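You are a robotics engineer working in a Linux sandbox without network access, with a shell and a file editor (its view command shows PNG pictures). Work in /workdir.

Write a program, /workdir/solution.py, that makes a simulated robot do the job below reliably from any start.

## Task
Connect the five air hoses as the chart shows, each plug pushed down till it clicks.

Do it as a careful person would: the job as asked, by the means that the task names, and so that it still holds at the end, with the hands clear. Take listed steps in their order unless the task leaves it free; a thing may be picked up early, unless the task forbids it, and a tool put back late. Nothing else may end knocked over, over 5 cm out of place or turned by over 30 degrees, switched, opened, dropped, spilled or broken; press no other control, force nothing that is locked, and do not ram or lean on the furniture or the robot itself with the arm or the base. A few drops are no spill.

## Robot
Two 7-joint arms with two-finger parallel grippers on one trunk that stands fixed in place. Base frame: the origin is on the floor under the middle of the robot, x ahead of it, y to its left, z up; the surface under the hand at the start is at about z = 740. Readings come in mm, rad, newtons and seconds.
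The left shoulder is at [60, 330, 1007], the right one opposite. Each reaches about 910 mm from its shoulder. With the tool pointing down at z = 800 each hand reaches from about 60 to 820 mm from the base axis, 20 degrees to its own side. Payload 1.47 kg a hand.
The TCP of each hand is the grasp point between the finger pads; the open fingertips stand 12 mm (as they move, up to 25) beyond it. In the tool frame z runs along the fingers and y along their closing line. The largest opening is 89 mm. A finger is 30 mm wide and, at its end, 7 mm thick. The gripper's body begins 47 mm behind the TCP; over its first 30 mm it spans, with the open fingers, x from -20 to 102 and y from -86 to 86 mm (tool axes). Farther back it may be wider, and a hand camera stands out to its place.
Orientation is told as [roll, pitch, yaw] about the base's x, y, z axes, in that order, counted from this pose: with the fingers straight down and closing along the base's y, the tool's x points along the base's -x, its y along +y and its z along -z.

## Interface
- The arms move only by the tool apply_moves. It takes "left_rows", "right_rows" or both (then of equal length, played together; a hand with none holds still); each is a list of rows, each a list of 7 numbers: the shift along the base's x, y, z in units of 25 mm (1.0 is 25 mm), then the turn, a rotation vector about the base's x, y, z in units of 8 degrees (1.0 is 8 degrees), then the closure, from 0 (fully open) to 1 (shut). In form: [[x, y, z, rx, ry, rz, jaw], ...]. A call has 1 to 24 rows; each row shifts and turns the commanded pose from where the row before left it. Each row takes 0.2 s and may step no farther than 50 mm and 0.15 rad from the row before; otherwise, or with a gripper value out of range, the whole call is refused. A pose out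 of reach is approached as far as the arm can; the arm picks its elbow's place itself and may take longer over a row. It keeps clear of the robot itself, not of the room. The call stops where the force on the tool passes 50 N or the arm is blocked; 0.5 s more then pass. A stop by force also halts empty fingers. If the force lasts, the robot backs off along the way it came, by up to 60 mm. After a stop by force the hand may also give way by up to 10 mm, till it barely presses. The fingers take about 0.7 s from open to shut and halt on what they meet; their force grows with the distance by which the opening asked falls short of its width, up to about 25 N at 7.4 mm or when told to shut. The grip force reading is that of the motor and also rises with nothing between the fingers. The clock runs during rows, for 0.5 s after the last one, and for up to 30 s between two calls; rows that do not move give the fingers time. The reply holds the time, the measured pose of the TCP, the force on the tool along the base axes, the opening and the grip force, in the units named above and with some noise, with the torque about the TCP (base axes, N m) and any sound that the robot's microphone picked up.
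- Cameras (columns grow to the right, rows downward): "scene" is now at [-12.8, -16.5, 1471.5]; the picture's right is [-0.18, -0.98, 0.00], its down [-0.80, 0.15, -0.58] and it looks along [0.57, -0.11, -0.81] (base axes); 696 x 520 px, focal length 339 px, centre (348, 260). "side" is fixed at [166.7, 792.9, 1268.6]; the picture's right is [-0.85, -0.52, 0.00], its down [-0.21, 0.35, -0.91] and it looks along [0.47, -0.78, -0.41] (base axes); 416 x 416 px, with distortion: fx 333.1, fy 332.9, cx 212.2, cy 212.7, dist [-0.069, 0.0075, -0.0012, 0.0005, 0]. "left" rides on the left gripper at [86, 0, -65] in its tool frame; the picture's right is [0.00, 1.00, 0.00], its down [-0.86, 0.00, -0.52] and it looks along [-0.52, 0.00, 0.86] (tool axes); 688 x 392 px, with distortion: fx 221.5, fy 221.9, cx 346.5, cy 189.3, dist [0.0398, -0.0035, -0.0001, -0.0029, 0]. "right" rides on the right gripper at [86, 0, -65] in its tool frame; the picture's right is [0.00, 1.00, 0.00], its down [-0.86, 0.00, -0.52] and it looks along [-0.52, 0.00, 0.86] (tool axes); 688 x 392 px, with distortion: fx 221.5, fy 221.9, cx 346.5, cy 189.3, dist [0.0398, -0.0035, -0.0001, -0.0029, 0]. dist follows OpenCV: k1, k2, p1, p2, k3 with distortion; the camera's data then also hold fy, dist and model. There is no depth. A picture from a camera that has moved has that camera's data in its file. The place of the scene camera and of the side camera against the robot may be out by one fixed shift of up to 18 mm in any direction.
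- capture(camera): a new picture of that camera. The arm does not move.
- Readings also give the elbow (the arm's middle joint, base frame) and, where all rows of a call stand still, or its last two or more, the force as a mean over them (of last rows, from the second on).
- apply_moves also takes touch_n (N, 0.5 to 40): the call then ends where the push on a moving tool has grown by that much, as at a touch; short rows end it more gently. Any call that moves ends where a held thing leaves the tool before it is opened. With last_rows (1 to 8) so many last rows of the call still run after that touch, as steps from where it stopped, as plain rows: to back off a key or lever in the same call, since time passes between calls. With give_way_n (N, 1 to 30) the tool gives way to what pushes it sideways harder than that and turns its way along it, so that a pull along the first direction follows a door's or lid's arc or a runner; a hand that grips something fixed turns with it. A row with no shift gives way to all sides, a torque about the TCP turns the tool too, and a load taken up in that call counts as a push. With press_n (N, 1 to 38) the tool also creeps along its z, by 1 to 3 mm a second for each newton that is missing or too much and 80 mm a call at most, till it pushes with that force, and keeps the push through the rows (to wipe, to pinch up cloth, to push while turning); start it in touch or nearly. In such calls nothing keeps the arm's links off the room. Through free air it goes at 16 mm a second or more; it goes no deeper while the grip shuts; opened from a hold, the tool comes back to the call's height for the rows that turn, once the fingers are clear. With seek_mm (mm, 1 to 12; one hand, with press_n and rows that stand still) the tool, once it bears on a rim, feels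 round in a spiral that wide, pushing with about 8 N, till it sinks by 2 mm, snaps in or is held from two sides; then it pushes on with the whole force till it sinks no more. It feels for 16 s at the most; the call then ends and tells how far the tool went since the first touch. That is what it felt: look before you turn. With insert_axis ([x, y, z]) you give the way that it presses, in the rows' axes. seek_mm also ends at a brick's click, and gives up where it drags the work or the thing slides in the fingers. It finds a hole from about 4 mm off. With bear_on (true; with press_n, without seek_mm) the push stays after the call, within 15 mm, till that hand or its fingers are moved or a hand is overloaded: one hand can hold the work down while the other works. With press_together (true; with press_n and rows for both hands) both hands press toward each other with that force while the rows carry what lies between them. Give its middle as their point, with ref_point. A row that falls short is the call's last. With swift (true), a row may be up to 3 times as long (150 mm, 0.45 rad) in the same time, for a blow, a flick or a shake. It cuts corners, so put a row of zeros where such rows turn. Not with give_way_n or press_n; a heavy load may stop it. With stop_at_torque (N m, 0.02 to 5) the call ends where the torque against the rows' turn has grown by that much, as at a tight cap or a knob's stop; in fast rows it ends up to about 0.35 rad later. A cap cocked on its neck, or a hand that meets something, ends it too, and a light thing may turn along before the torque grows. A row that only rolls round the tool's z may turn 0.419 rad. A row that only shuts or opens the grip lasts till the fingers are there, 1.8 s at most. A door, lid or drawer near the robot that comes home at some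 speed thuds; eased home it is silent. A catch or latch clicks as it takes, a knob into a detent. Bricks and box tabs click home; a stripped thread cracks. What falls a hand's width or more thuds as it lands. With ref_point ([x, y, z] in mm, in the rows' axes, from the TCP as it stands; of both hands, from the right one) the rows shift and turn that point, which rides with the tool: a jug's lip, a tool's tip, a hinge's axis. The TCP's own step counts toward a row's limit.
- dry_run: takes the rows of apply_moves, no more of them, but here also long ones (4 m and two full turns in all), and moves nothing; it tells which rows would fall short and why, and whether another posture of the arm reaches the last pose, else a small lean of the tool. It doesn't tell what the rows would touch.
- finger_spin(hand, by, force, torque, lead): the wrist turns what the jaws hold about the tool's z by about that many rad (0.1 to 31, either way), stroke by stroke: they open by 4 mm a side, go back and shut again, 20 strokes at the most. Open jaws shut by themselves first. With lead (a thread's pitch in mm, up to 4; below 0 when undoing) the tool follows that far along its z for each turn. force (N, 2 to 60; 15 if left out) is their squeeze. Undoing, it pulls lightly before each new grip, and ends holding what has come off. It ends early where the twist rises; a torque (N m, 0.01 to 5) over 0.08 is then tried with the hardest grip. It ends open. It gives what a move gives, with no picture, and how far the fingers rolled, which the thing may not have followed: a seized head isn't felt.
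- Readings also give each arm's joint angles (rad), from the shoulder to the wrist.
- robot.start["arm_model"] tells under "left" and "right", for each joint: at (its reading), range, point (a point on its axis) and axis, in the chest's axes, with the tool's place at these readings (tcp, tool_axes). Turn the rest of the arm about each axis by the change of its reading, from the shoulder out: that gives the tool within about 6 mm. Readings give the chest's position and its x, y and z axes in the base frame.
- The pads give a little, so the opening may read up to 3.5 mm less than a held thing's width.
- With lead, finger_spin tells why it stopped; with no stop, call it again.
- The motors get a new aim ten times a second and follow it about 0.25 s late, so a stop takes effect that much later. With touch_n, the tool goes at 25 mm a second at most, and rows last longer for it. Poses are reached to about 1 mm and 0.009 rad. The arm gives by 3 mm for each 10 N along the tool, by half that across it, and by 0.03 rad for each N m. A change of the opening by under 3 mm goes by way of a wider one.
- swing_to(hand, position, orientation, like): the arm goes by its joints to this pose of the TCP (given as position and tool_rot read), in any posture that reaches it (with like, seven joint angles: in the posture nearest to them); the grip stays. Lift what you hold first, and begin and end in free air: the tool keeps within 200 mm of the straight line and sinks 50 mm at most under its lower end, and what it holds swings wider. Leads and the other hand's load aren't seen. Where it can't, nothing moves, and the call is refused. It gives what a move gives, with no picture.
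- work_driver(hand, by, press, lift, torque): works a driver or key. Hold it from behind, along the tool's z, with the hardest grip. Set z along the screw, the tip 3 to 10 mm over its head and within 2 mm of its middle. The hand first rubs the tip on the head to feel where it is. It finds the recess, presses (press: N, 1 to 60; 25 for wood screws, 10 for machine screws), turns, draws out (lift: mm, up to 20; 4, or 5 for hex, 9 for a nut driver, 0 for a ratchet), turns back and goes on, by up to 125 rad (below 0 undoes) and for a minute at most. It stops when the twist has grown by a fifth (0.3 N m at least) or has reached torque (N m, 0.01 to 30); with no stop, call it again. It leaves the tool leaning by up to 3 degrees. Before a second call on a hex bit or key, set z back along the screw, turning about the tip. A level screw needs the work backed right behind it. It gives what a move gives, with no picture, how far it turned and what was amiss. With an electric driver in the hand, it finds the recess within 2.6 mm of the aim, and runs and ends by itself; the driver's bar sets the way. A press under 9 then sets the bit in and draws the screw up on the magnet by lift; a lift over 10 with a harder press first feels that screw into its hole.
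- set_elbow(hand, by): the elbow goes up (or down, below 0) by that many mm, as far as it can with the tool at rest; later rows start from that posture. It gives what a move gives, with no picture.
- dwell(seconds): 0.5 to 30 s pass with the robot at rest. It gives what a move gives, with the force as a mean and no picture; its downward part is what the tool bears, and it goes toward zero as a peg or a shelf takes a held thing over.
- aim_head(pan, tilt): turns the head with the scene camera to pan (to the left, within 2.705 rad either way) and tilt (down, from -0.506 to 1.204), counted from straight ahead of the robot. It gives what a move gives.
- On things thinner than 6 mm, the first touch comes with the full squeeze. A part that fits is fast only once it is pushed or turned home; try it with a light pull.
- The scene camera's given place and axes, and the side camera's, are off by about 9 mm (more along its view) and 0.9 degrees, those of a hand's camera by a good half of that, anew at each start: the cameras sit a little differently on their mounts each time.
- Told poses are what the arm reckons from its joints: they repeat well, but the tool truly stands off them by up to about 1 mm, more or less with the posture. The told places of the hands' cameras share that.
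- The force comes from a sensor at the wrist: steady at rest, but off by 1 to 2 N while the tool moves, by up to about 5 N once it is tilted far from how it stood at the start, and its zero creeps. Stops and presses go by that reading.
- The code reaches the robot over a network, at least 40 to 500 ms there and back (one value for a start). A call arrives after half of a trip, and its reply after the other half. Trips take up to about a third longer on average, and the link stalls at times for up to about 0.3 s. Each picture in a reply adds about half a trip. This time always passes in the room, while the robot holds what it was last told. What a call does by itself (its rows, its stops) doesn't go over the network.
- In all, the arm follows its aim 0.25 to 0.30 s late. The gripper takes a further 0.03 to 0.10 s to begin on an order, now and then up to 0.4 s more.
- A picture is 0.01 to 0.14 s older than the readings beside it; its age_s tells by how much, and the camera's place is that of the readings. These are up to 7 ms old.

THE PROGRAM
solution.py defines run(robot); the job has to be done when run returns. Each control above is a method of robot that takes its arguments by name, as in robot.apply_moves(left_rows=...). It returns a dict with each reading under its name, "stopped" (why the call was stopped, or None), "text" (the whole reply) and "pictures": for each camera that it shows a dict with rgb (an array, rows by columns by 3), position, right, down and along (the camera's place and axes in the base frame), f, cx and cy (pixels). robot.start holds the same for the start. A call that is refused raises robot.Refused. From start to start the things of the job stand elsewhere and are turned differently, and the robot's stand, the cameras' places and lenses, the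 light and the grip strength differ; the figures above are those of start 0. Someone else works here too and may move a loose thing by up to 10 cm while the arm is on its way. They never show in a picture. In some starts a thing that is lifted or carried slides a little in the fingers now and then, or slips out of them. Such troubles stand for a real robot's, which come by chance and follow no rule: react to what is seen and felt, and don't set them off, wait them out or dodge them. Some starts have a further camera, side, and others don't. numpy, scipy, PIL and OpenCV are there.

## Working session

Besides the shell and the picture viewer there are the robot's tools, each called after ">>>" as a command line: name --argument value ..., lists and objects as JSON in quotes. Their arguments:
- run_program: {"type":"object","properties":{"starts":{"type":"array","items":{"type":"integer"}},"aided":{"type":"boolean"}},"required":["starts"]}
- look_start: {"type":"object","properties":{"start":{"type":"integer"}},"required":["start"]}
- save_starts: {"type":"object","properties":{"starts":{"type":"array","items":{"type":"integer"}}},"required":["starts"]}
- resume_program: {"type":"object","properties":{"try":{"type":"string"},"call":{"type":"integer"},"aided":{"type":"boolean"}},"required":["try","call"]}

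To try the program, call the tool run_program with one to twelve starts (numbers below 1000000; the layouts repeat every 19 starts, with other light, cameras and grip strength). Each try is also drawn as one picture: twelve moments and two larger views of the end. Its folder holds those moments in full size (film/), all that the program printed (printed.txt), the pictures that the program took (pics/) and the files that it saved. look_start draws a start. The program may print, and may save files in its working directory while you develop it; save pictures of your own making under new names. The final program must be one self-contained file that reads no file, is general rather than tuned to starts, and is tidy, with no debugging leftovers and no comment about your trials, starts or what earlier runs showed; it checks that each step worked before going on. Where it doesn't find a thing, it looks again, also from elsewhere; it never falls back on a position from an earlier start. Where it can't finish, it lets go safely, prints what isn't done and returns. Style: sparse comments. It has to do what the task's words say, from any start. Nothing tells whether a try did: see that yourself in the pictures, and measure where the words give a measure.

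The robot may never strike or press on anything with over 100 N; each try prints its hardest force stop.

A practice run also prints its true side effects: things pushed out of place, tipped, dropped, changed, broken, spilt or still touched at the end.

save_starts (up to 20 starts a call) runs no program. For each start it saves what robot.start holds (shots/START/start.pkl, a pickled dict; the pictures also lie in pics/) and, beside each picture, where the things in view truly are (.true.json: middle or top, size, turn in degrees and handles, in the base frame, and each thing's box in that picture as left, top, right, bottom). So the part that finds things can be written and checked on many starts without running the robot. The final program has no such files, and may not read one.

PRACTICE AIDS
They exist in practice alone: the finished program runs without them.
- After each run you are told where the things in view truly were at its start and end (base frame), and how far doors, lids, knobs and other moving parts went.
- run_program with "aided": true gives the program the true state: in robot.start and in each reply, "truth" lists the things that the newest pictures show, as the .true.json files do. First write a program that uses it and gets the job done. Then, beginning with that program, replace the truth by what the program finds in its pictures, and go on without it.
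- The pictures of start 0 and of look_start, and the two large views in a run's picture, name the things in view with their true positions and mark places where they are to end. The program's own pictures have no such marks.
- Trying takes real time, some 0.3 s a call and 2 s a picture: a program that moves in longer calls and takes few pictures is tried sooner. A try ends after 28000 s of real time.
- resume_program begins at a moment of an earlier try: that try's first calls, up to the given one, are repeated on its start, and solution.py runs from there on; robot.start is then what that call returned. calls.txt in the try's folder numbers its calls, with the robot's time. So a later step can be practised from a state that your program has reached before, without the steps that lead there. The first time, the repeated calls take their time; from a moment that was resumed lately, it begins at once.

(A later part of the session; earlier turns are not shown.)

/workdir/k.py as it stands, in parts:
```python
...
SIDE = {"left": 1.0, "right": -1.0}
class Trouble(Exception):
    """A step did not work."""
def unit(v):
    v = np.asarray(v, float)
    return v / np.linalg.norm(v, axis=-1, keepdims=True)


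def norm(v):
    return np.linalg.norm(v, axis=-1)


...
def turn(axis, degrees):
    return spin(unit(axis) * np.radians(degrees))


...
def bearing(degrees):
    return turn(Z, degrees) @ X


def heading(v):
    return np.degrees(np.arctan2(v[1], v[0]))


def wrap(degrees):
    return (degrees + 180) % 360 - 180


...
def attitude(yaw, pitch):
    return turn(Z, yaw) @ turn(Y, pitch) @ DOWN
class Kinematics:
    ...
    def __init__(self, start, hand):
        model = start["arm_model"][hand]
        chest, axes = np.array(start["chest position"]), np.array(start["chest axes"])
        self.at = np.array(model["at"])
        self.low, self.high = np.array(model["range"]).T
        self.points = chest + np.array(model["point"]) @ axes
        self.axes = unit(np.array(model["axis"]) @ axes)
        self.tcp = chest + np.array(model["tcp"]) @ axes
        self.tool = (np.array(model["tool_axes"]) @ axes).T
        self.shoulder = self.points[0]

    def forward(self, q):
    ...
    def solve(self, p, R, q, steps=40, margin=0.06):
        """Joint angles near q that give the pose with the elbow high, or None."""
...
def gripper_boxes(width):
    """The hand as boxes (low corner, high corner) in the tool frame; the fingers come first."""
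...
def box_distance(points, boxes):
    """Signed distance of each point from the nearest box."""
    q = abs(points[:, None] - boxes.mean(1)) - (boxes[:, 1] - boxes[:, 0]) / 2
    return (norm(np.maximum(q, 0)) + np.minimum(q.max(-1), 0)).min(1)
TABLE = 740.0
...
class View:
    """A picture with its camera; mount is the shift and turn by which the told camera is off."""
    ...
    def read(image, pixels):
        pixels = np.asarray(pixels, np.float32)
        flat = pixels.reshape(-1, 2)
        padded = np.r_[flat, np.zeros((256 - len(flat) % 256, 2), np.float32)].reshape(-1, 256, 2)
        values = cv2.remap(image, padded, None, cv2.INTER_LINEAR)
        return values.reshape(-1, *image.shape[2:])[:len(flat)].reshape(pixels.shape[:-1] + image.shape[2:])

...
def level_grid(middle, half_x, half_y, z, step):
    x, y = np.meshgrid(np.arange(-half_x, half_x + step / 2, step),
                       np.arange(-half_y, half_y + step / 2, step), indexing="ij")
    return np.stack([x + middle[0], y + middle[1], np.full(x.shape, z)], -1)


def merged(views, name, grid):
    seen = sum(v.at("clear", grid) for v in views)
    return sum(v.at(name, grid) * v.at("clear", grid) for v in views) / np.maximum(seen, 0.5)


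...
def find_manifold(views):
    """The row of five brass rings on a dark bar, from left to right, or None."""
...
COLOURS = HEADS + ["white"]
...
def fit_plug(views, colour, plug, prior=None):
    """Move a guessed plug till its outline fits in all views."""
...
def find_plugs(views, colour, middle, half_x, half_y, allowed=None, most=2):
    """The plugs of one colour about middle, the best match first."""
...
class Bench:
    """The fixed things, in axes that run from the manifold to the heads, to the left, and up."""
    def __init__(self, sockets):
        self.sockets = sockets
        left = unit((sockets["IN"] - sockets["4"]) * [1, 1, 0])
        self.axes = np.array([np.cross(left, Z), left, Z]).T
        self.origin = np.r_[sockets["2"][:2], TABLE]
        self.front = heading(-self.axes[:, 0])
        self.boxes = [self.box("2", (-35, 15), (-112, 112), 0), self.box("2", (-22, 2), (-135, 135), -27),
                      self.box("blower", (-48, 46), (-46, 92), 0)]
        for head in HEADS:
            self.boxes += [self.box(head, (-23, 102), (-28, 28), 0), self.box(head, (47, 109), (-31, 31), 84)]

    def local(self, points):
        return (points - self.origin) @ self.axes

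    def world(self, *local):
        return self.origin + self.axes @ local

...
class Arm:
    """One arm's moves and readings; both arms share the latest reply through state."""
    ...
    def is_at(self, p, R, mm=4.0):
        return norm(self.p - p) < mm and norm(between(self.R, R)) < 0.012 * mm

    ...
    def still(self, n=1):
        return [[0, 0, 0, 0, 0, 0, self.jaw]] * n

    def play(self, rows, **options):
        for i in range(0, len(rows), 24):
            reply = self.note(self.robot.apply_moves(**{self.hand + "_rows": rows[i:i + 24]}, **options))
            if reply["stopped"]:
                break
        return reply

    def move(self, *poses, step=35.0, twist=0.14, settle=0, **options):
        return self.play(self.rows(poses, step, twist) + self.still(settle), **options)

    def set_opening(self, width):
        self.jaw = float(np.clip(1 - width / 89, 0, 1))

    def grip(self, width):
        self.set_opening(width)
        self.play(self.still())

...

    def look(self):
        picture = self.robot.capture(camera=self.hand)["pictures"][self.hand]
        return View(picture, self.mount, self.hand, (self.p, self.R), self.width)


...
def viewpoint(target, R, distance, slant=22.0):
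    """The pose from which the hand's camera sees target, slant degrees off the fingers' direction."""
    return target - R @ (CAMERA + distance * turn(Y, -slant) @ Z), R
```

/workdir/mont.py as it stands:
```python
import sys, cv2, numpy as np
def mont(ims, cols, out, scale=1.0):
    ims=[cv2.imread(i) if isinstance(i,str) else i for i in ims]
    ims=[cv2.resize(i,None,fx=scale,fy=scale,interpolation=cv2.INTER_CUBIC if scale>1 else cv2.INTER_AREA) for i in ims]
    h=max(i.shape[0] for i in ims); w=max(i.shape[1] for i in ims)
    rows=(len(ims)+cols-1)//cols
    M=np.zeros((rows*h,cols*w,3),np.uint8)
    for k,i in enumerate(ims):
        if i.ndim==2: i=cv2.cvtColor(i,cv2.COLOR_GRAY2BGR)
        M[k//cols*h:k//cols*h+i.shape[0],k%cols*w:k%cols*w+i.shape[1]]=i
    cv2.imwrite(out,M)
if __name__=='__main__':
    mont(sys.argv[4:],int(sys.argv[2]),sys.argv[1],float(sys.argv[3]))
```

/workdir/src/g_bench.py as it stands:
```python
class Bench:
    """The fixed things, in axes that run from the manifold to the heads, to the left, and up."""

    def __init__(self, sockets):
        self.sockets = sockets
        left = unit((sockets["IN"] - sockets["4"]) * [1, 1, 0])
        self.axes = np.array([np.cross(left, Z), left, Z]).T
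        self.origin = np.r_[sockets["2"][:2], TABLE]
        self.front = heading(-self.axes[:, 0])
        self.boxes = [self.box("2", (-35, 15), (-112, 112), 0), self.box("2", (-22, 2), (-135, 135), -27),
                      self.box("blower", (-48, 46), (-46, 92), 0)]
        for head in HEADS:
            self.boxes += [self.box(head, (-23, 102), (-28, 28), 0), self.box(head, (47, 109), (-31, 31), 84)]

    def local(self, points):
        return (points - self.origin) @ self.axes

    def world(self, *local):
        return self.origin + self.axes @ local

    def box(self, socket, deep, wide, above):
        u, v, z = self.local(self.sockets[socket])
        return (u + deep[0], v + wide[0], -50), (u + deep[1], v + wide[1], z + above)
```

View /workdir/v/a.png

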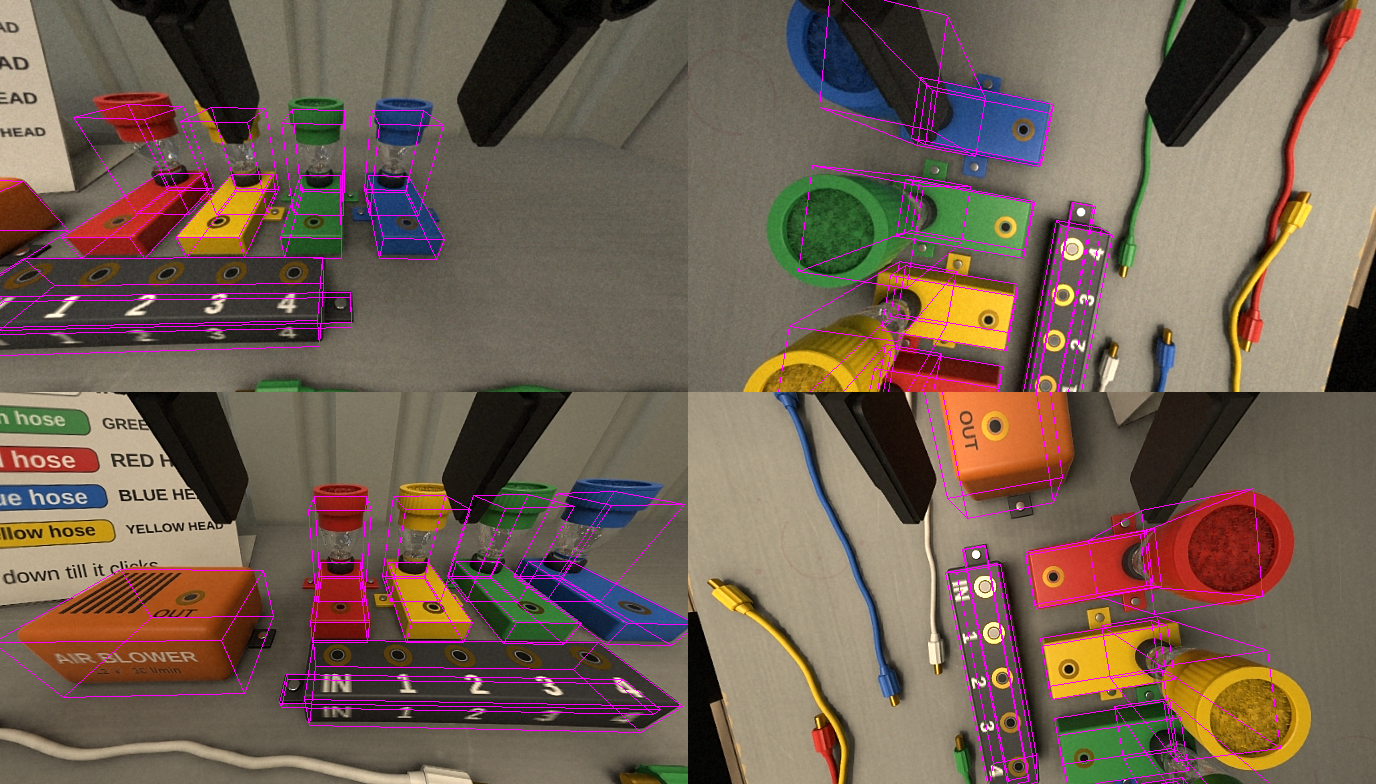

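```bash
cd /workdir; sed -i 's/(-48, 46), (-46, 92)/(-39, 45), (-39, 92)/; s/(47, 109), (-31, 31), 84/(52, 118), (-31, 31), 98/' src/g_bench.py
cat >> src/b_kin.py <<'E'

    def postures(self, p, R):
        """The ways of reaching a pose, with the wrist wound one way or the other."""
        swing = -self.side * np.radians(heading(p - 150 * R[:, 2] - self.shoulder))
        found = []
        for wind in (-2, 2):
            q = self.solve(p, R, [swing, 0.3, 0, 1.7, 0, 1.4, wind], 30)
            if q is not None and all(norm(q - other) > 1.5 for other in found):
                found.append(q)
        return found

    def follow(self, poses, q):
        for p, R in poses:
            q_next = self.solve(p, R, q, 9)
            if q_next is None or abs(q_next - q).max() > 1.6:
                return None
            q = q_next
        return q
E
python3 - <<'E'
s=open('src/b_kin.py').read()
s=s.replace("        self.shoulder = self.points[0]\n","        self.shoulder, self.side = self.points[0], SIDE[hand]\n        self.low[3] = 0.5\n")
open('src/b_kin.py','w').write(s)
s=open('src/h_arm.py').read()
s=s.replace('''    def look(self):''','''    def can_follow(self, poses):
        rows = self.rows(poses, 2000, 3.2)
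        try:
            return "fall short" not in self.robot.dry_run(**{self.hand + "_rows": rows})["text"]
        except self.robot.Refused:
            return False

    def go(self, p, R, q=None):
        """Bring the empty hand to a pose in free air, in the posture q if one is given."""
        if q is None and self.can_follow([(p, R)]):
            self.move((p, R), step=45, settle=1)
            if self.is_at(p, R):
                return True
        for posture in sorted(self.model.postures(p, R), key=lambda c: norm(c - self.q)) if q is None else [q]:
            try:
                self.swing(p, R, posture)
            except self.robot.Refused:
                continue
            if self.is_at(p, R):
                return True
        return False

    def look(self):''')
open('src/h_arm.py','w').write(s)
E
cat >> src/c_grip.py <<'E'


def skin(boxes, step):
    points = []
    for low, high in boxes:
        lines = [np.linspace(a, b, int(np.ceil((b - a) / step)) + 1) for a, b in zip(low, high)]
        grid = np.array(list(itertools.product(*lines)))
        points.append(grid[((grid == low) | (grid == high)).sum(1) >= 2])
    return np.concatenate(points)


GAPE = 27.0
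HAND = gripper_boxes(GAPE)
HAND_SKIN = skin(HAND, 20)
E
cat >> src/g_bench.py <<'E'

    def distance(self, points):
        return box_distance(self.local(np.reshape(points, (-1, 3))), np.array(self.boxes))

    def clearance(self, p, R):
        return self.distance(p + HAND_SKIN @ R.T).min()
E
cat > src/i_plan.py <<'E'
SLANT = 33.0
REACH = 245.0


def plug_frame(way, dip):
    """Columns: the pin's direction, the level line across it, and the third one, upward."""
    return turn(Z, way) @ turn(Y, dip)


IN_HAND = turn(Y, SLANT) @ np.array([Z, -Y, X]).T


class Grasp:
    """A hold on the back of a plug by the fingertips' corner, which leaves its front free."""

    def __init__(self, plug):
        self.plug = plug
        self.way, self.dip = heading(plug.axis), np.degrees(np.arcsin(-plug.axis[2]))
        room = (plug.middle - 8 * plug.axis)[2] - TABLE - 0.8
        depth = np.clip(room / max(np.cos(np.radians(self.dip)), 0.1), 6, 12)
        corner = np.array([-15, 0, 25.2]) @ IN_HAND
        self.middle = IN_HAND @ (corner + [7.5, 0, depth])
        self.pick = self.pose(plug.middle, self.way, self.dip)

    def pose(self, middle, way, dip):
        R = plug_frame(way, dip) @ IN_HAND.T
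        return middle - R @ self.middle, R

    def path(self, keys):
        """Poses through (middle, way, dip) keys, from the pick on."""
        keys = np.array([(*self.plug.middle, self.way, self.dip)] + [(*m, w, d) for m, w, d in keys])
        poses = []
        for a, b in zip(keys, keys[1:]):
            n = int(np.ceil(max(norm((b - a)[:3]) / 80, norm((b - a)[3:]) / 25, 1)))
            poses += [self.pose(k[:3], *k[3:]) for k in np.linspace(a, b, n + 1)[1:]]
        return poses


def trail(tail, track):
    """Where a hose's loose end is dragged by the held one, and how far it is pushed instead."""
    tail, pushed = tail * [1, 1, 0], 0.0
    for a, b in zip(track, track[1:]):
        for held in np.linspace(a, b, 12) * [1, 1, 0]:
            gap = norm(tail - held)
            pushed += max(0, REACH - 35 - gap)
            tail = held + unit(tail - held) * np.clip(gap, REACH - 35, REACH)
    return tail + (TABLE + 10) * Z, pushed


def crowding(points, p, R, margin):
    if not len(points):
        return 0.0
    return np.maximum(margin - box_distance((points - p) @ R, HAND), 0).max()
E
cat > src/j_job.py <<'E'
STEPS=[("yellow","yellow",165,230,"4",190),("green","green",235,178,"1",150),("blue","blue",205,145,"3",170),("red","red",140,195,"2",180),("white","blower",165,230,"IN",180)]
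class Job:
    def __init__(self, robot):
        self.robot = robot
        state = dict(robot.start)
        self.arms = [Arm(robot, hand, state) for hand in SIDE]
        self.bench = None
        self.active = None

    def park(self, arm):
        if not arm.go(np.array([380, 470 * arm.side, 1040.0]), attitude(90 * arm.side, 0)):
            raise Trouble(f"the {arm.hand} arm could not be moved aside")

    def use(self, arm):
        if self.active not in (None, arm):
            self.park(self.active)
        self.active = arm

    def view_of(self, arm, target, yaw, pitch, distance, slant=22.0, lowest=TABLE + 170):
        """A picture of target from about that side, or from the nearest attitude in reach."""
        self.use(arm)
        arm.set_opening(89)
        for less in (0, 10, 20, 30, 45):
            p, R = viewpoint(target, attitude(yaw, pitch - less), distance, slant)
            p[2] = max(p[2], lowest)
            if arm.model.postures(p, R) and arm.go(p, R):
                break
        return arm.look()

    def survey(self):
        views = []
        for arm in sorted(self.arms, key=lambda a: a.side * a.p[1]):
            p, R = np.array([480, 200 * arm.side, 1020]), attitude(0, -5)
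            arm.go(p, R, arm.model.postures(p, R)[0])
            views.append(arm.look())
        row = find_manifold(views)
        middle = row[2]
        self.active = self.arms[0]
        wide = []
        for arm in self.arms[::-1]:
            s = arm.side
            for aside, yaw, pitch, distance in ((110, 0, -25, 215), (30, -20, 0, 235), (100, 30, 10, 235),
                                                (70, 85, 35, 235), (20, 90, -15, 240)):
                views.append(self.view_of(arm, middle + [25, s * aside, 0], s * yaw, pitch, distance))
            for aside in (70, 280):
                wide.append(self.view_of(arm, middle + [-150, s * aside, -30], 0, 12, 290, 17))
        mounts, sockets = calibrate(views + wide, middle)
        for arm in self.arms:
            arm.mount = mounts[arm.hand]
        self.bench = Bench(sockets)
        self.wide = wide

    def loose(self, views, colour, middle, half_x, half_y):
        grid = level_grid(middle, half_x, half_y, TABLE + 5, 3.0).reshape(-1, 3)
        seen = np.max([merged(views, c, grid) for c in COLOURS if c != colour], 0) > 0.6
        points = grid[seen]
        return points[self.bench.distance(points) > 4]

    def start_of(self, arm, grasp, poses):
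        p, R = grasp.pick
        for q in arm.model.postures(p, R):
            if arm.model.follow(poses, q) is None:
                continue
            for back in (0, 50, 100):
                high = p + back * unit((arm.model.shoulder - p) * [1, 1, 0]) + 200 * Z
                q_high = arm.model.follow([((p + high) / 2, R), (high, R)], q)
                if q_high is not None:
                    return high, R, q_high
        return None

    def carry_keys(self, grasp, socket, lean, via):
        lean = grasp.way + wrap(lean - grasp.way)
        start = grasp.plug.middle
        return [(start + 65 * Z, grasp.way, grasp.dip + 15), (via, lean, 90), (socket + 45 * Z, lean, 90)]

    def take(self, arm, colour, plug, start):
        self.use(arm)
        arm.set_opening(60)
        if not arm.go(*start):
            raise Trouble("the hand did not get over the plug")
        p, R = Grasp(plug).pick
        side = R[:, 1] * np.sign(R[:, 1] @ (arm.model.shoulder - p))
        views = []
        arm.move((p + 75 * Z + 85 * side - 25 * plug.axis, R), settle=1)
        views.append(arm.look())
        arm.move((p + 45 * Z - 10 * plug.axis, R), settle=1)
        views.append(arm.look())
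        plug = fit_plug(views, colour, plug)
        if plug.match < 0.8:
            raise Trouble("the plug is no longer where it was seen")
        grasp = Grasp(plug)
        p, R = grasp.pick
        arm.set_opening(GAPE)
        arm.move((p + 25 * Z, R), (p + 14 * Z, R), step=12)
        arm.move((p, R), step=4, touch_n=3)
        arm.grip(0)
        if abs(arm.width - 15.6) > 1.5:
            raise Trouble("the fingers did not close on the plug")
        grasp.middle = (plug.middle - arm.p) @ arm.R * [1, 0, 1]
        arm.look()
        return grasp

    def push_in(self, arm, grasp, socket, lean):
        def depth():
            return socket[2] - (arm.p + arm.R @ (grasp.middle + 25 * IN_HAND[:, 0]))[2]
        arm.look()
        arm.move(grasp.pose(socket + 29 * Z, lean, 90), step=8)
        arm.move(grasp.pose(socket + 17 * Z, lean, 90), step=2, touch_n=3)
        if depth() > 2.5:
            reply = arm.move((arm.p - (13 - depth() + 5) * Z, arm.R), step=2, touch_n=22)
        else:
            reply = arm.play(arm.still(3), press_n=20, seek_mm=4, insert_axis=[0, 0, -1])
        LOG('depth',depth(),reply.get('heard'))
        arm.move((arm.p, arm.R))
        arm.grip(GAPE)
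        p, R = arm.p, arm.R
        out = p + 45 * bearing(lean) + 25 * Z
        arm.move((out, R), (out + 60 * bearing(lean) + 140 * Z, R), step=25)

    def connect(self, colour, first, lean, tail_way, second, lean2):
        bench = self.bench
        S1, S2 = bench.sockets[first], bench.sockets[second]
        middle = bench.world(-140, 0, 0)
        ends = find_plugs(self.wide, colour, middle, 180, 500)
        points = self.loose(self.wide, colour, middle, 180, 500)
        options = []
        for plug, other in (ends, ends[::-1]):
            grasp = Grasp(plug)
            base = 5 * crowding(points, *grasp.pick, 4) + 20 * max(0, 3 - bench.clearance(*grasp.pick))
            for out, way in itertools.product((110, 170, 230, 290), range(-45, 46, 15)):
                via = S1 + out * bearing(tail_way + way) + 60 * Z
                if bench.local(via)[0] > -70:
                    continue
                tail, pushed = trail(other.middle, [plug.middle, via, S1])
                cost = base + abs(wrap(heading(tail - S1) - tail_way)) + pushed / 4 + out / 50 + abs(way) / 10
                options.append((cost, grasp, via, tail, base, pushed))
        for cost, grasp, via, tail, base, pushed in sorted(options, key=lambda o: o[0]):
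            poses = grasp.path(self.carry_keys(grasp, S1, lean, via))
            starts = [(a, self.start_of(a, grasp, poses)) for a in sorted(self.arms, key=lambda a: -a.side * (S1[1] + grasp.pick[0][1] - 200 * grasp.plug.axis[1]))]
            starts = [s for s in starts if s[1]]
            if starts:
                break
        else:
            raise Trouble("no way")
        arm, start = starts[0]
        LOG('PLAN', colour, arm.hand, cost, base, pushed, grasp.plug.middle, via, tail)
        grasp = self.take(arm, colour, grasp.plug, start)
        arm.move(*grasp.path(self.carry_keys(grasp, S1, lean, via)), step=28)
        self.push_in(arm, grasp, S1, lean)
        views = [self.view_of(arm, tail + [0, d * arm.side, 0], 0, 5, 280, 17, TABLE + 230) for d in (-60, 90)]
        plug = find_plugs(views, colour, tail, 150, 200, lambda p: norm(p - S1) > 50, 1)[0]
        LOG('TAIL', plug.middle, plug.axis, plug.match)
        grasp = Grasp(plug)
        via = S2 + 90 * bearing(lean2) + 60 * Z
        poses = grasp.path(self.carry_keys(grasp, S2, lean2, via))
        starts = [(a, self.start_of(a, grasp, poses)) for a in sorted(self.arms, key=lambda a: a is not arm)]
        arm, start = [s for s in starts if s[1]][0]
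        grasp = self.take(arm, colour, plug, start)
        arm.move(*grasp.path(self.carry_keys(grasp, S2, lean2, via)), step=25)
        self.push_in(arm, grasp, S2, lean2)
        self.wide = [self.view_of(a, bench.world(-150, a.side * d, 0), 0, 8, 320, 17, TABLE + 230)
                     for a in sorted(self.arms, key=lambda a: a is not arm) for d in (70, 280)]
        self.view_of(self.active, bench.world(30, 0, 90), 0, -40, 300)

    def run(self):
        self.survey()
        for step in STEPS:
            self.connect(*step)


def run(robot):
    Job(robot).run()
E
cat > dbg.py <<'E'


# ---- debugging appendix ----
import pickle, time, traceback
np.set_printoptions(precision=1, suppress=True, linewidth=250)
_f = open('log.txt', 'w'); _n = [0]; _truth=[None]; _t0=time.time()
def _s(x):
    if isinstance(x, (float, np.floating)): return f'{x:.2f}'
    if isinstance(x, np.ndarray): return str(np.round(x, 2 if abs(x).max(initial=0) < 7 else 1).tolist()).replace(' ', '')
    return str(x)
def LOG(*a): print(*map(_s, a), file=_f, flush=True)
def _things(r):
    t = r.get('truth')
    return [(x['name'][0], x['centre'], x.get('tilt')) for x in t or [] if 'plug' in x['name']]
class _Proxy:
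    def __init__(s, r): s.r = r; s.start = r.start; s.Refused = r.Refused
    def __getattr__(s, name):
        fn = getattr(s.r, name)
        def call(**kw):
            try: r = fn(**kw)
            except s.r.Refused as e:
                LOG('  REFUSED', name, e); raise
            _n[0] += 1
            h = kw.get('hand') or ('left' if 'left_rows' in kw else 'right')
            if name == 'capture': _truth[0]=_things(r)
            elif name == 'dry_run':
                if 'short' in r['text']: LOG(' ', _n[0], 'dry', r['text'][:200])
            else:
                o = {k: v for k, v in kw.items() if k in ('touch_n', 'press_n', 'seek_mm')}
                LOG(' ', _n[0], name[:5], h[0], r['clock'], *(np.array(r[f'{h}_{k}']) for k in ('position', 'tool_rot', 'wrist_force', 'joint angles')), 'w', r[h + '_grip_width'], o or '', 'HEARD ' + str(r['heard']) if r.get('heard') else '', (r['stopped'] or '')[11:90])
            return r
        return call
_look = Arm.look
def look(self):
    v = _look(self)
    pickle.dump((dict(rgb=v.rgb.astype(np.uint8), f=v.focal[0], fy=v.focal[1], cx=v.centre[0], cy=v.centre[1], dist=v.dist, position=v.told, right=v.told_axes[:, 0], down=v.told_axes[:, 1], along=v.told_axes[:, 2]), self.mount, v.hand, v.tool, v.width, _truth[0]), open(f'v{_n[0]:03d}.pkl', 'wb'))
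    near = [t for t in _truth[0] if norm(t[1] - self.p) < 45]
    LOG(' ', _n[0], 'LOOK', self.hand, *[(t, 'inhand', _s((t[1] - self.p) @ self.R - 3 * IN_HAND[:, 0])) for t in near]); v.n = _n[0]
    return v
Arm.look = look
def _wrap(cls, name, show=lambda r: ''):
    fn = getattr(cls, name)
    def w(self, *a, **k):
        LOG('>', name, *[x for x in a if isinstance(x, str)])
        try: r = fn(self, *a, **k)
        except Trouble as e:
            LOG('! TROUBLE', name, e); raise
        if show(r): LOG('<', name, *show(r))
        return r
    setattr(cls, name, w)
_wrap(Job, 'take', lambda g: (g.plug.middle + 3 * g.plug.axis, g.way, g.dip, g.plug.match, 'inhand', g.middle))
for _m in ('survey', 'connect', 'push_in'): _wrap(Job, _m)
_cal = calibrate
def calibrate(*a):
    r = _cal(*a); pickle.dump(r, open('cal.pkl', 'wb')); LOG('CAL', r[1]['2'], *r[0].values()); return r
_run = run
def run(robot):
    try: _run(_Proxy(robot))
    except Exception:
        LOG(traceback.format_exc()); print(traceback.format_exc()[-300:])
    LOG('END real', time.time()-_t0, 'cpu', time.process_time())
E
cat > build.sh <<'E'
#!/bin/bash
cd /workdir
python3 - <<'P'
import glob
open('k.py','w').write('\n\n'.join(open(f).read().strip('\n')+'\n' for f in sorted(glob.glob('src/*.py'))))
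P
if [ "$1" = final ]; then cp k.py solution.py; else cat k.py dbg.py > solution.py; fi
python3 -m py_compile solution.py
E
chmod +x build.sh; ./build.sh
cat > show.py <<'E'
import sys,glob,pickle
from mont import *
def RUN(n): return sorted(glob.glob(f'runs/{n}'))[-1]
def load(d,n):
    import k
    p,m,h,t,w,tr=pickle.load(open(f'{d}/v{int(n):03d}.pkl','rb'))
    try: m=pickle.load(open(f'{d}/cal.pkl','rb'))[0][h]
    except Exception: pass
    v=k.View(p,m,h,t,w); v.truth=tr; v.n=n; return v
def img(v,gain=1.0):
    i=np.clip(v.rgb*gain,0,255).astype(np.uint8)[::-1,::-1,::-1].copy(); cv2.putText(i,str(v.n),(5,385),0,0.7,(255,0,255),2); return i
if __name__=='__main__':
    d=RUN(sys.argv[1]); mont([img(load(d,n),1.15) for n in sys.argv[4:]],int(sys.argv[2]),'v/a.png',float(sys.argv[3]))
E
```

```text
(no output)
```

>>> run_program --starts '[16]' --aided true

```text
start 16: the program ran to its end; ended at 614 s after 341 calls; force stops 0; side effects: none; picture: runs/006_start16/film.png
truly, at the start (base frame, mm): white air hose middle [549.0, 209.0, 744.0]; white hose plug middle [551.0, 364.0, 748.0], turned 179.0 degrees; white hose plug middle [546.0, 53.0, 748.0], turned 179.0 degrees; green air hose middle [587.0, -229.0, 744.0]; green hose plug middle [562.0, -76.0, 748.0], turned -171.0 degrees; green hose plug middle [612.0, -383.0, 748.0], turned -170.0 degrees; red air hose middle [517.0, -194.0, 744.0]; red hose plug middle [512.0, -39.0, 748.0], turned -178.0 degrees; red hose plug middle [521.0, -350.0, 748.0], turned -178.0 degrees; blue air hose middle [436.0, 144.0, 744.0]; blue hose plug middle [450.0, 299.0, 748.0], turned 175.0 degrees; blue hose plug middle [422.0, -11.0, 748.0], turned 175.0 degrees; yellow air hose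 middle [472.0, 49.0, 744.0]; yellow hose plug middle [467.0, 205.0, 748.0], turned -178.0 degrees; yellow hose plug middle [476.0, -106.0, 748.0], turned -178.0 degrees
truly, at the end (base frame, mm): white air hose middle [651.0, 143.0, 878.0]; white hose plug middle [665.0, 213.0, 810.0], turned -18.0 degrees; white hose plug middle [629.0, 92.0, 786.0], turned 122.0 degrees; green air hose middle [657.0, -36.0, 858.0]; green hose plug middle [628.0, 46.0, 786.0], turned -41.0 degrees; green hose plug middle [694.0, -100.0, 780.0], turned -123.0 degrees; red air hose middle [660.0, 43.0, 863.0]; red hose plug middle [629.0, 0.0, 787.0], turned -29.0 degrees; red hose plug middle [695.0, 90.0, 776.0], turned 132.0 degrees; blue air hose middle [658.0, -120.0, 857.0]; blue hose plug middle [628.0, -46.0, 782.0], turned 71.0 degrees; blue hose plug middle [695.0, -194.0, 781.0], turned -152.0 degrees; yellow air hose middle [671.0, -35.0, 859.0]; yellow hose plug middle [696.0, -5.0, 780.0], turned -16.0 degrees; yellow hose plug middle [628.0, -92.0, 782.0], turned 90.0 degrees
```

```bash
cd /workdir; d=$(ls -d runs/* | tail -1); grep -v -E "^  [0-9]+ apply.* w [0-9.]+ *$" $d/log.txt | cut -c1-200 | grep -v -E "LOOK \w+$" | head -70
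```

```text
> survey
  1 swing r 2.30 [479.5,-199.7,1019.5] [0.01,-0.08,0.0] [0.3,0.2,-0.2] [0.29,-0.19,0.02,2.12,-0.02,1.14,-2.82] w 88.80   
  3 swing l 4.90 [480.2,199.5,1019.6] [0.0,-0.08,-0.0] [-0.2,0.1,-0.2] [0.3,-0.19,0.02,2.11,-0.02,1.14,-2.82] w 88.80   
CAL [627.6,0.0,771.3] [-1.55,1.87,0.27,0.0,0.0,-0.0] [-1.8,3.1,-10.1,-0.0,-0.0,-0.0]
> connect yellow yellow 4
PLAN yellow right 91.27 30.78 190.23 [466.6,200.7,748.6] [465.8,-25.0,825.0] [525.2,-181.7,750.0]
> take yellow
  49 swing r 80.00 [468.1,179.0,966.3] [-0.0,1.08,-1.52] [3.5,-0.9,1.7] [0.6,0.35,0.13,1.9,1.48,0.74,-2.04] w 88.80   
  55 apply r 89.50 [468.4,182.5,767.7] [0.0,0.94,-1.53] [2.6,-0.8,1.1] [0.65,0.74,0.13,1.78,1.66,0.6,-2.36] w 26.80 {'touch_n': 3}  
  57 LOOK right (('y', [467.0, 205.0, 748.0], 90), 'inhand', '[-4.4,-0.5,27.4]')
< take [467.8,204.7,748.5] 92.58 3.35 0.99 inhand [-4.2,0.0,26.9]
> push_in
  60 LOOK right (('y', [696.0, -5.0, 807.0], 4), 'inhand', '[-4.4,0.5,26.1]')
  62 apply r 103.70 [677.7,-1.3,807.1] [0.0,-0.58,-0.26] [0.7,0.9,-0.7] [0.87,0.8,-0.39,1.58,-0.4,0.46,-1.9] w 15.90 {'touch_n': 3}  row 7 (right hand): the force on the tool changed by as much as was
  63 apply r 106.30 [678.7,-0.6,802.5] [-0.0,-0.59,-0.26] [-4.8,-3.2,12.4] [0.88,0.82,-0.39,1.57,-0.4,0.45,-1.89] w 15.90 {'touch_n': 22}  
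depth 7.57 None
TAIL [514.5,-138.8,756.7] [-0.73,-0.4,-0.56] 0.98
> take yellow
  73 swing r 122.70 [522.5,-133.8,979.9] [-0.0,0.4,0.51] [0.4,-0.7,-0.2] [-0.13,0.58,0.79,1.35,-0.35,1.78,-3.0] w 88.80   
  79 apply r 131.90 [522.5,-133.4,778.2] [0.0,0.44,0.49] [0.4,-0.9,-0.1] [-0.1,0.83,0.68,1.57,-0.48,1.39,-2.91] w 26.80 {'touch_n': 3}  
  81 LOOK right (('y', [511.0, -139.0, 753.0], 63), 'inhand', '[-0.9,0.6,26.0]')
< take [512.4,-139.0,754.4] -151.54 31.67 0.99 inhand [-1.4,-0.0,24.2]
> push_in
  83 LOOK right (('y', [629.0, -92.0, 812.0], 6), 'inhand', '[-1.5,-0.2,25.4]')
  85 apply r 141.50 [613.1,-95.1,818.2] [-0.0,-0.58,0.17] [0.4,0.4,0.0] [-0.01,0.49,0.37,2.05,-1.36,0.23,-1.76] w 15.60 {'touch_n': 3}  row 3 (right hand): the force on the tool changed by as much as 
  86 apply r 146.10 [612.6,-95.3,804.7] [-0.01,-0.63,0.18] [0.2,0.6,0.1] [0.05,0.51,0.3,2.02,-1.63,0.2,-1.48] w 15.60 {'press_n': 20, 'seek_mm': 4} HEARD snap row 3 (right hand): it sank and bears aga
depth 10.24 snap
> connect green green 1
PLAN green right 106.76 0.00 205.04 [611.3,-379.4,747.7] [544.9,-180.2,825.0] [560.8,66.0,750.0]
> take green
  109 swing r 187.40 [607.2,-359.3,967.5] [0.0,0.97,1.76] [-0.3,1.0,-1.0] [0.35,0.32,-0.06,1.85,-1.0,1.31,2.12] w 88.40   
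  115 apply r 196.40 [606.9,-360.2,767.0] [0.0,1.0,1.74] [-0.7,1.4,-0.8] [0.36,0.73,-0.1,1.82,-1.09,1.12,2.47] w 26.40 {'touch_n': 3}  
  117 LOOK right (('g', [611.0, -383.0, 748.0], 90), 'inhand', '[-5.0,-0.4,27.4]')
< take [610.4,-384.0,747.5] -80.18 -0.21 0.97 inhand [-5.0,0.0,28.4]
> push_in
  119 LOOK right (('g', [694.0, -100.0, 807.0], 0), 'inhand', '[-5.4,0.6,27.9]')
  121 apply r 209.20 [684.2,-117.0,808.2] [-0.0,-0.58,0.96] [2.7,-0.2,0.0] [0.05,0.64,0.27,1.81,0.7,0.34,1.79] w 15.90 {'touch_n': 3}  row 7 (right hand): the force on the tool changed by as much as w
  122 apply r 211.80 [685.1,-115.1,803.0] [-0.0,-0.59,0.96] [-1.6,-1.4,12.5] [0.05,0.66,0.28,1.8,0.71,0.32,1.78] w 15.90 {'touch_n': 22}  
depth 7.79 None
  126 dry right hand would fall short: row 1 (row 1: joint 7 at its end (1 is at the shoulder); short by 59.0 mm and 0.192 rad; another posture of the arm reaches the last pose)
  127 swing r 224.20 [547.5,126.1,970.0] [0.0,-0.09,0.0] [0.0,0.1,0.1] [0.74,0.68,0.06,1.08,-0.1,1.32,-2.34] w 26.40   
TAIL [536.4,-63.4,749.7] [-0.57,0.8,-0.16] 0.95
> take green
  132 swing r 231.10 [546.5,-77.8,968.6] [0.0,0.84,-0.95] [2.3,-1.1,1.2] [0.11,0.51,0.08,1.49,0.7,1.57,-2.16] w 88.80   
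  138 apply r 240.90 [547.4,-78.9,768.4] [0.0,0.97,-0.96] [2.5,-1.5,2.3] [0.07,0.89,0.11,1.5,0.77,1.37,-2.43] w 26.80 {'touch_n': 3}  row 4 (right hand): the force on the tool changed by as much as wa
  140 LOOK right (('g', [534.0, -61.0, 749.0], 85), 'inhand', '[-5.0,-0.6,26.9]')
< take [534.6,-60.1,748.2] 125.17 1.41 0.96 inhand [-5.5,0.0,27.7]
> push_in
  142 LOOK right (('g', [627.0, 46.0, 814.0], 4), 'inhand', '[-5.5,-0.6,26.6]')
  144 apply r 252.40 [611.0,56.4,812.1] [0.0,-0.58,-0.53] [0.3,1.2,-0.7] [0.96,0.79,-0.28,1.48,-0.51,0.79,-1.49] w 15.90 {'touch_n': 3}  row 7 (right hand): the force on the tool changed by as much as
  145 apply r 254.80 [611.2,56.2,808.1] [0.01,-0.58,-0.53] [-3.1,-0.6,10.4] [0.96,0.8,-0.28,1.49,-0.52,0.77,-1.48] w 15.90 {'touch_n': 22}  
depth 8.35 None
> connect blue blue 3
PLAN blue right 10.91 0.00 0.00 [421.1,-7.2,748.6] [468.6,-235.5,825.0] [499.0,-48.8,750.0]
> take blue
  168 swing r 297.00 [422.1,12.4,967.4] [-0.0,0.93,1.49] [-0.8,0.7,-0.6] [1.07,0.85,-0.16,0.95,-0.41,2.14,2.49] w 88.80   
  174 apply r 306.30 [421.8,12.4,767.0] [0.0,1.0,1.49] [-0.8,0.6,-0.7] [1.05,1.16,-0.12,0.99,-0.36,1.88,2.65] w 26.80 {'touch_n': 3}  
  176 LOOK right (('b', [420.0, -11.0, 748.0], 90), 'inhand', '[-5.1,-0.1,27.8]')
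< take [420.4,-11.5,747.7] -94.68 -0.06 0.99 inhand [-5.1,-0.0,28.3]
> push_in
  178 LOOK right (('b', [695.0, -196.0, 807.0], 1), 'inhand', '[-5.4,0.6,27.5]')
  180 apply r 318.90 [677.6,-203.9,808.2] [-0.0,-0.57,0.44] [1.2,-0.2,0.1] [3.08,-0.55,-2.84,2.06,0.32,-0.0,2.53] w 15.90 {'touch_n': 3}  row 6 (right hand): the force on the tool changed by as much a
  181 apply r 321.50 [679.7,-202.9,803.4] [-0.0,-0.59,0.44] [-2.7,0.1,11.8] [3.06,-0.58,-2.82,2.06,0.32,-0.04,2.52] w 15.90 {'touch_n': 22}  
depth 7.30 None
  185 dry right hand would fall short: row 1 (row 1: joint 7 at its end (1 is at the shoulder); short by 11.0 mm and 0.035 rad; another posture of the arm reaches the last pose)
  186 swing r 334.90 [521.0,11.3,970.3] [0.0,0.09,-0.0] [0.2,-0.6,-0.1] [0.6,0.41,0.02,1.48,0.04,1.33,-2.53] w 26.40   
TAIL [547.8,-33.1,757.1] [-0.63,0.52,-0.57] 0.99
> take blue
  191 swing r 341.40 [554.8,-38.4,980.1] [0.0,0.39,-0.69] [0.9,-1.1,0.8] [0.37,0.5,0.03,1.34,0.33,1.49,-2.11] w 88.40   
  197 apply r 350.70 [554.4,-38.2,781.3] [0.0,0.37,-0.69] [1.0,-1.2,1.7] [0.39,0.7,0.04,1.59,0.36,1.05,-2.24] w 26.40 {'touch_n': 3}  
```

```bash
cd /workdir; d=$(ls -d runs/* | tail -1); grep -E "^(depth|TAIL|PLAN|END|< take)|inhand" $d/log.txt | tail -26| cut -c1-150; n=$(grep -B1 -E "^(> connect|END)" $d/log.txt | grep LOOK | awk '{print $1}'); m=$(grep -B1 -E "^TAIL" $d/log.txt | grep LOOK | awk '{print $1}'); l=$(grep LOOK $d/log.txt | tail -5 | awk '{print $1}' | sed -n '1p;3p'); echo $n $m $l; python3 show.py 006* 3 0.95 $n $l $m
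```

```text
TAIL [547.8,-33.1,757.1] [-0.63,0.52,-0.57] 0.99
  199 LOOK right (('b', [547.0, -32.0, 756.0], 56), 'inhand', '[-1.4,-0.1,24.5]')
< take [546.5,-31.5,755.6] 140.31 35.61 1.00 inhand [-0.9,0.0,25.1]
  201 LOOK right (('b', [628.0, -46.0, 814.0], 2), 'inhand', '[-1.1,0.7,23.4]')
depth 13.26 snap
PLAN red left 134.07 0.00 346.52 [519.1,-345.5,747.9] [530.5,46.4,825.1] [480.5,209.4,750.0]
  233 LOOK left (('r', [520.0, -350.0, 748.0], 90), 'inhand', '[-4.2,0.2,29.5]')
< take [519.7,-348.3,747.7] -87.87 -0.03 0.99 inhand [-5.4,0.0,28.2]
  236 LOOK left (('r', [696.0, 90.0, 807.0], 1), 'inhand', '[-6.5,1.1,28.8]')
depth 11.21 snap
TAIL [524.1,22.2,761.0] [-0.59,0.28,-0.76] 0.99
  257 LOOK left (('r', [523.0, 23.0, 759.0], 42), 'inhand', '[-1.4,0.2,24.6]')
< take [522.3,23.5,758.4] 154.15 48.04 0.99 inhand [-0.6,0.0,25.3]
  259 LOOK left (('r', [629.0, 0.0, 814.0], 0), 'inhand', '[-1.6,-0.2,25.7]')
depth 7.97 None
PLAN white left 47.35 0.00 122.29 [549.6,361.8,747.6] [554.9,204.1,859.2] [542.3,1.4,750.0]
  293 LOOK left (('w', [550.0, 364.0, 748.0], 90), 'inhand', '[-6.3,0.3,26.7]')
< take [549.6,365.9,748.6] 88.86 -3.35 0.96 inhand [-4.8,-0.0,28.1]
  295 LOOK left (('w', [666.0, 214.0, 843.0], 3), 'inhand', '[-7.5,-0.1,26.8]')
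depth 14.22 snap
TAIL [563.4,40.0,761.7] [-0.54,-0.39,-0.75] 0.97
  316 LOOK left (('w', [563.0, 38.0, 758.0], 44), 'inhand', '[-0.5,-1.1,24.9]')
< take [562.6,38.9,758.1] -144.15 46.60 0.98 inhand [-0.6,-0.0,24.8]
  318 LOOK left (('w', [628.0, 92.0, 813.0], 1), 'inhand', '[-0.9,0.2,25.2]')
depth 7.89 None
END real 962.66 cpu 23.88
106 165 224 282 341 72 131 190 248 307 327 335
```

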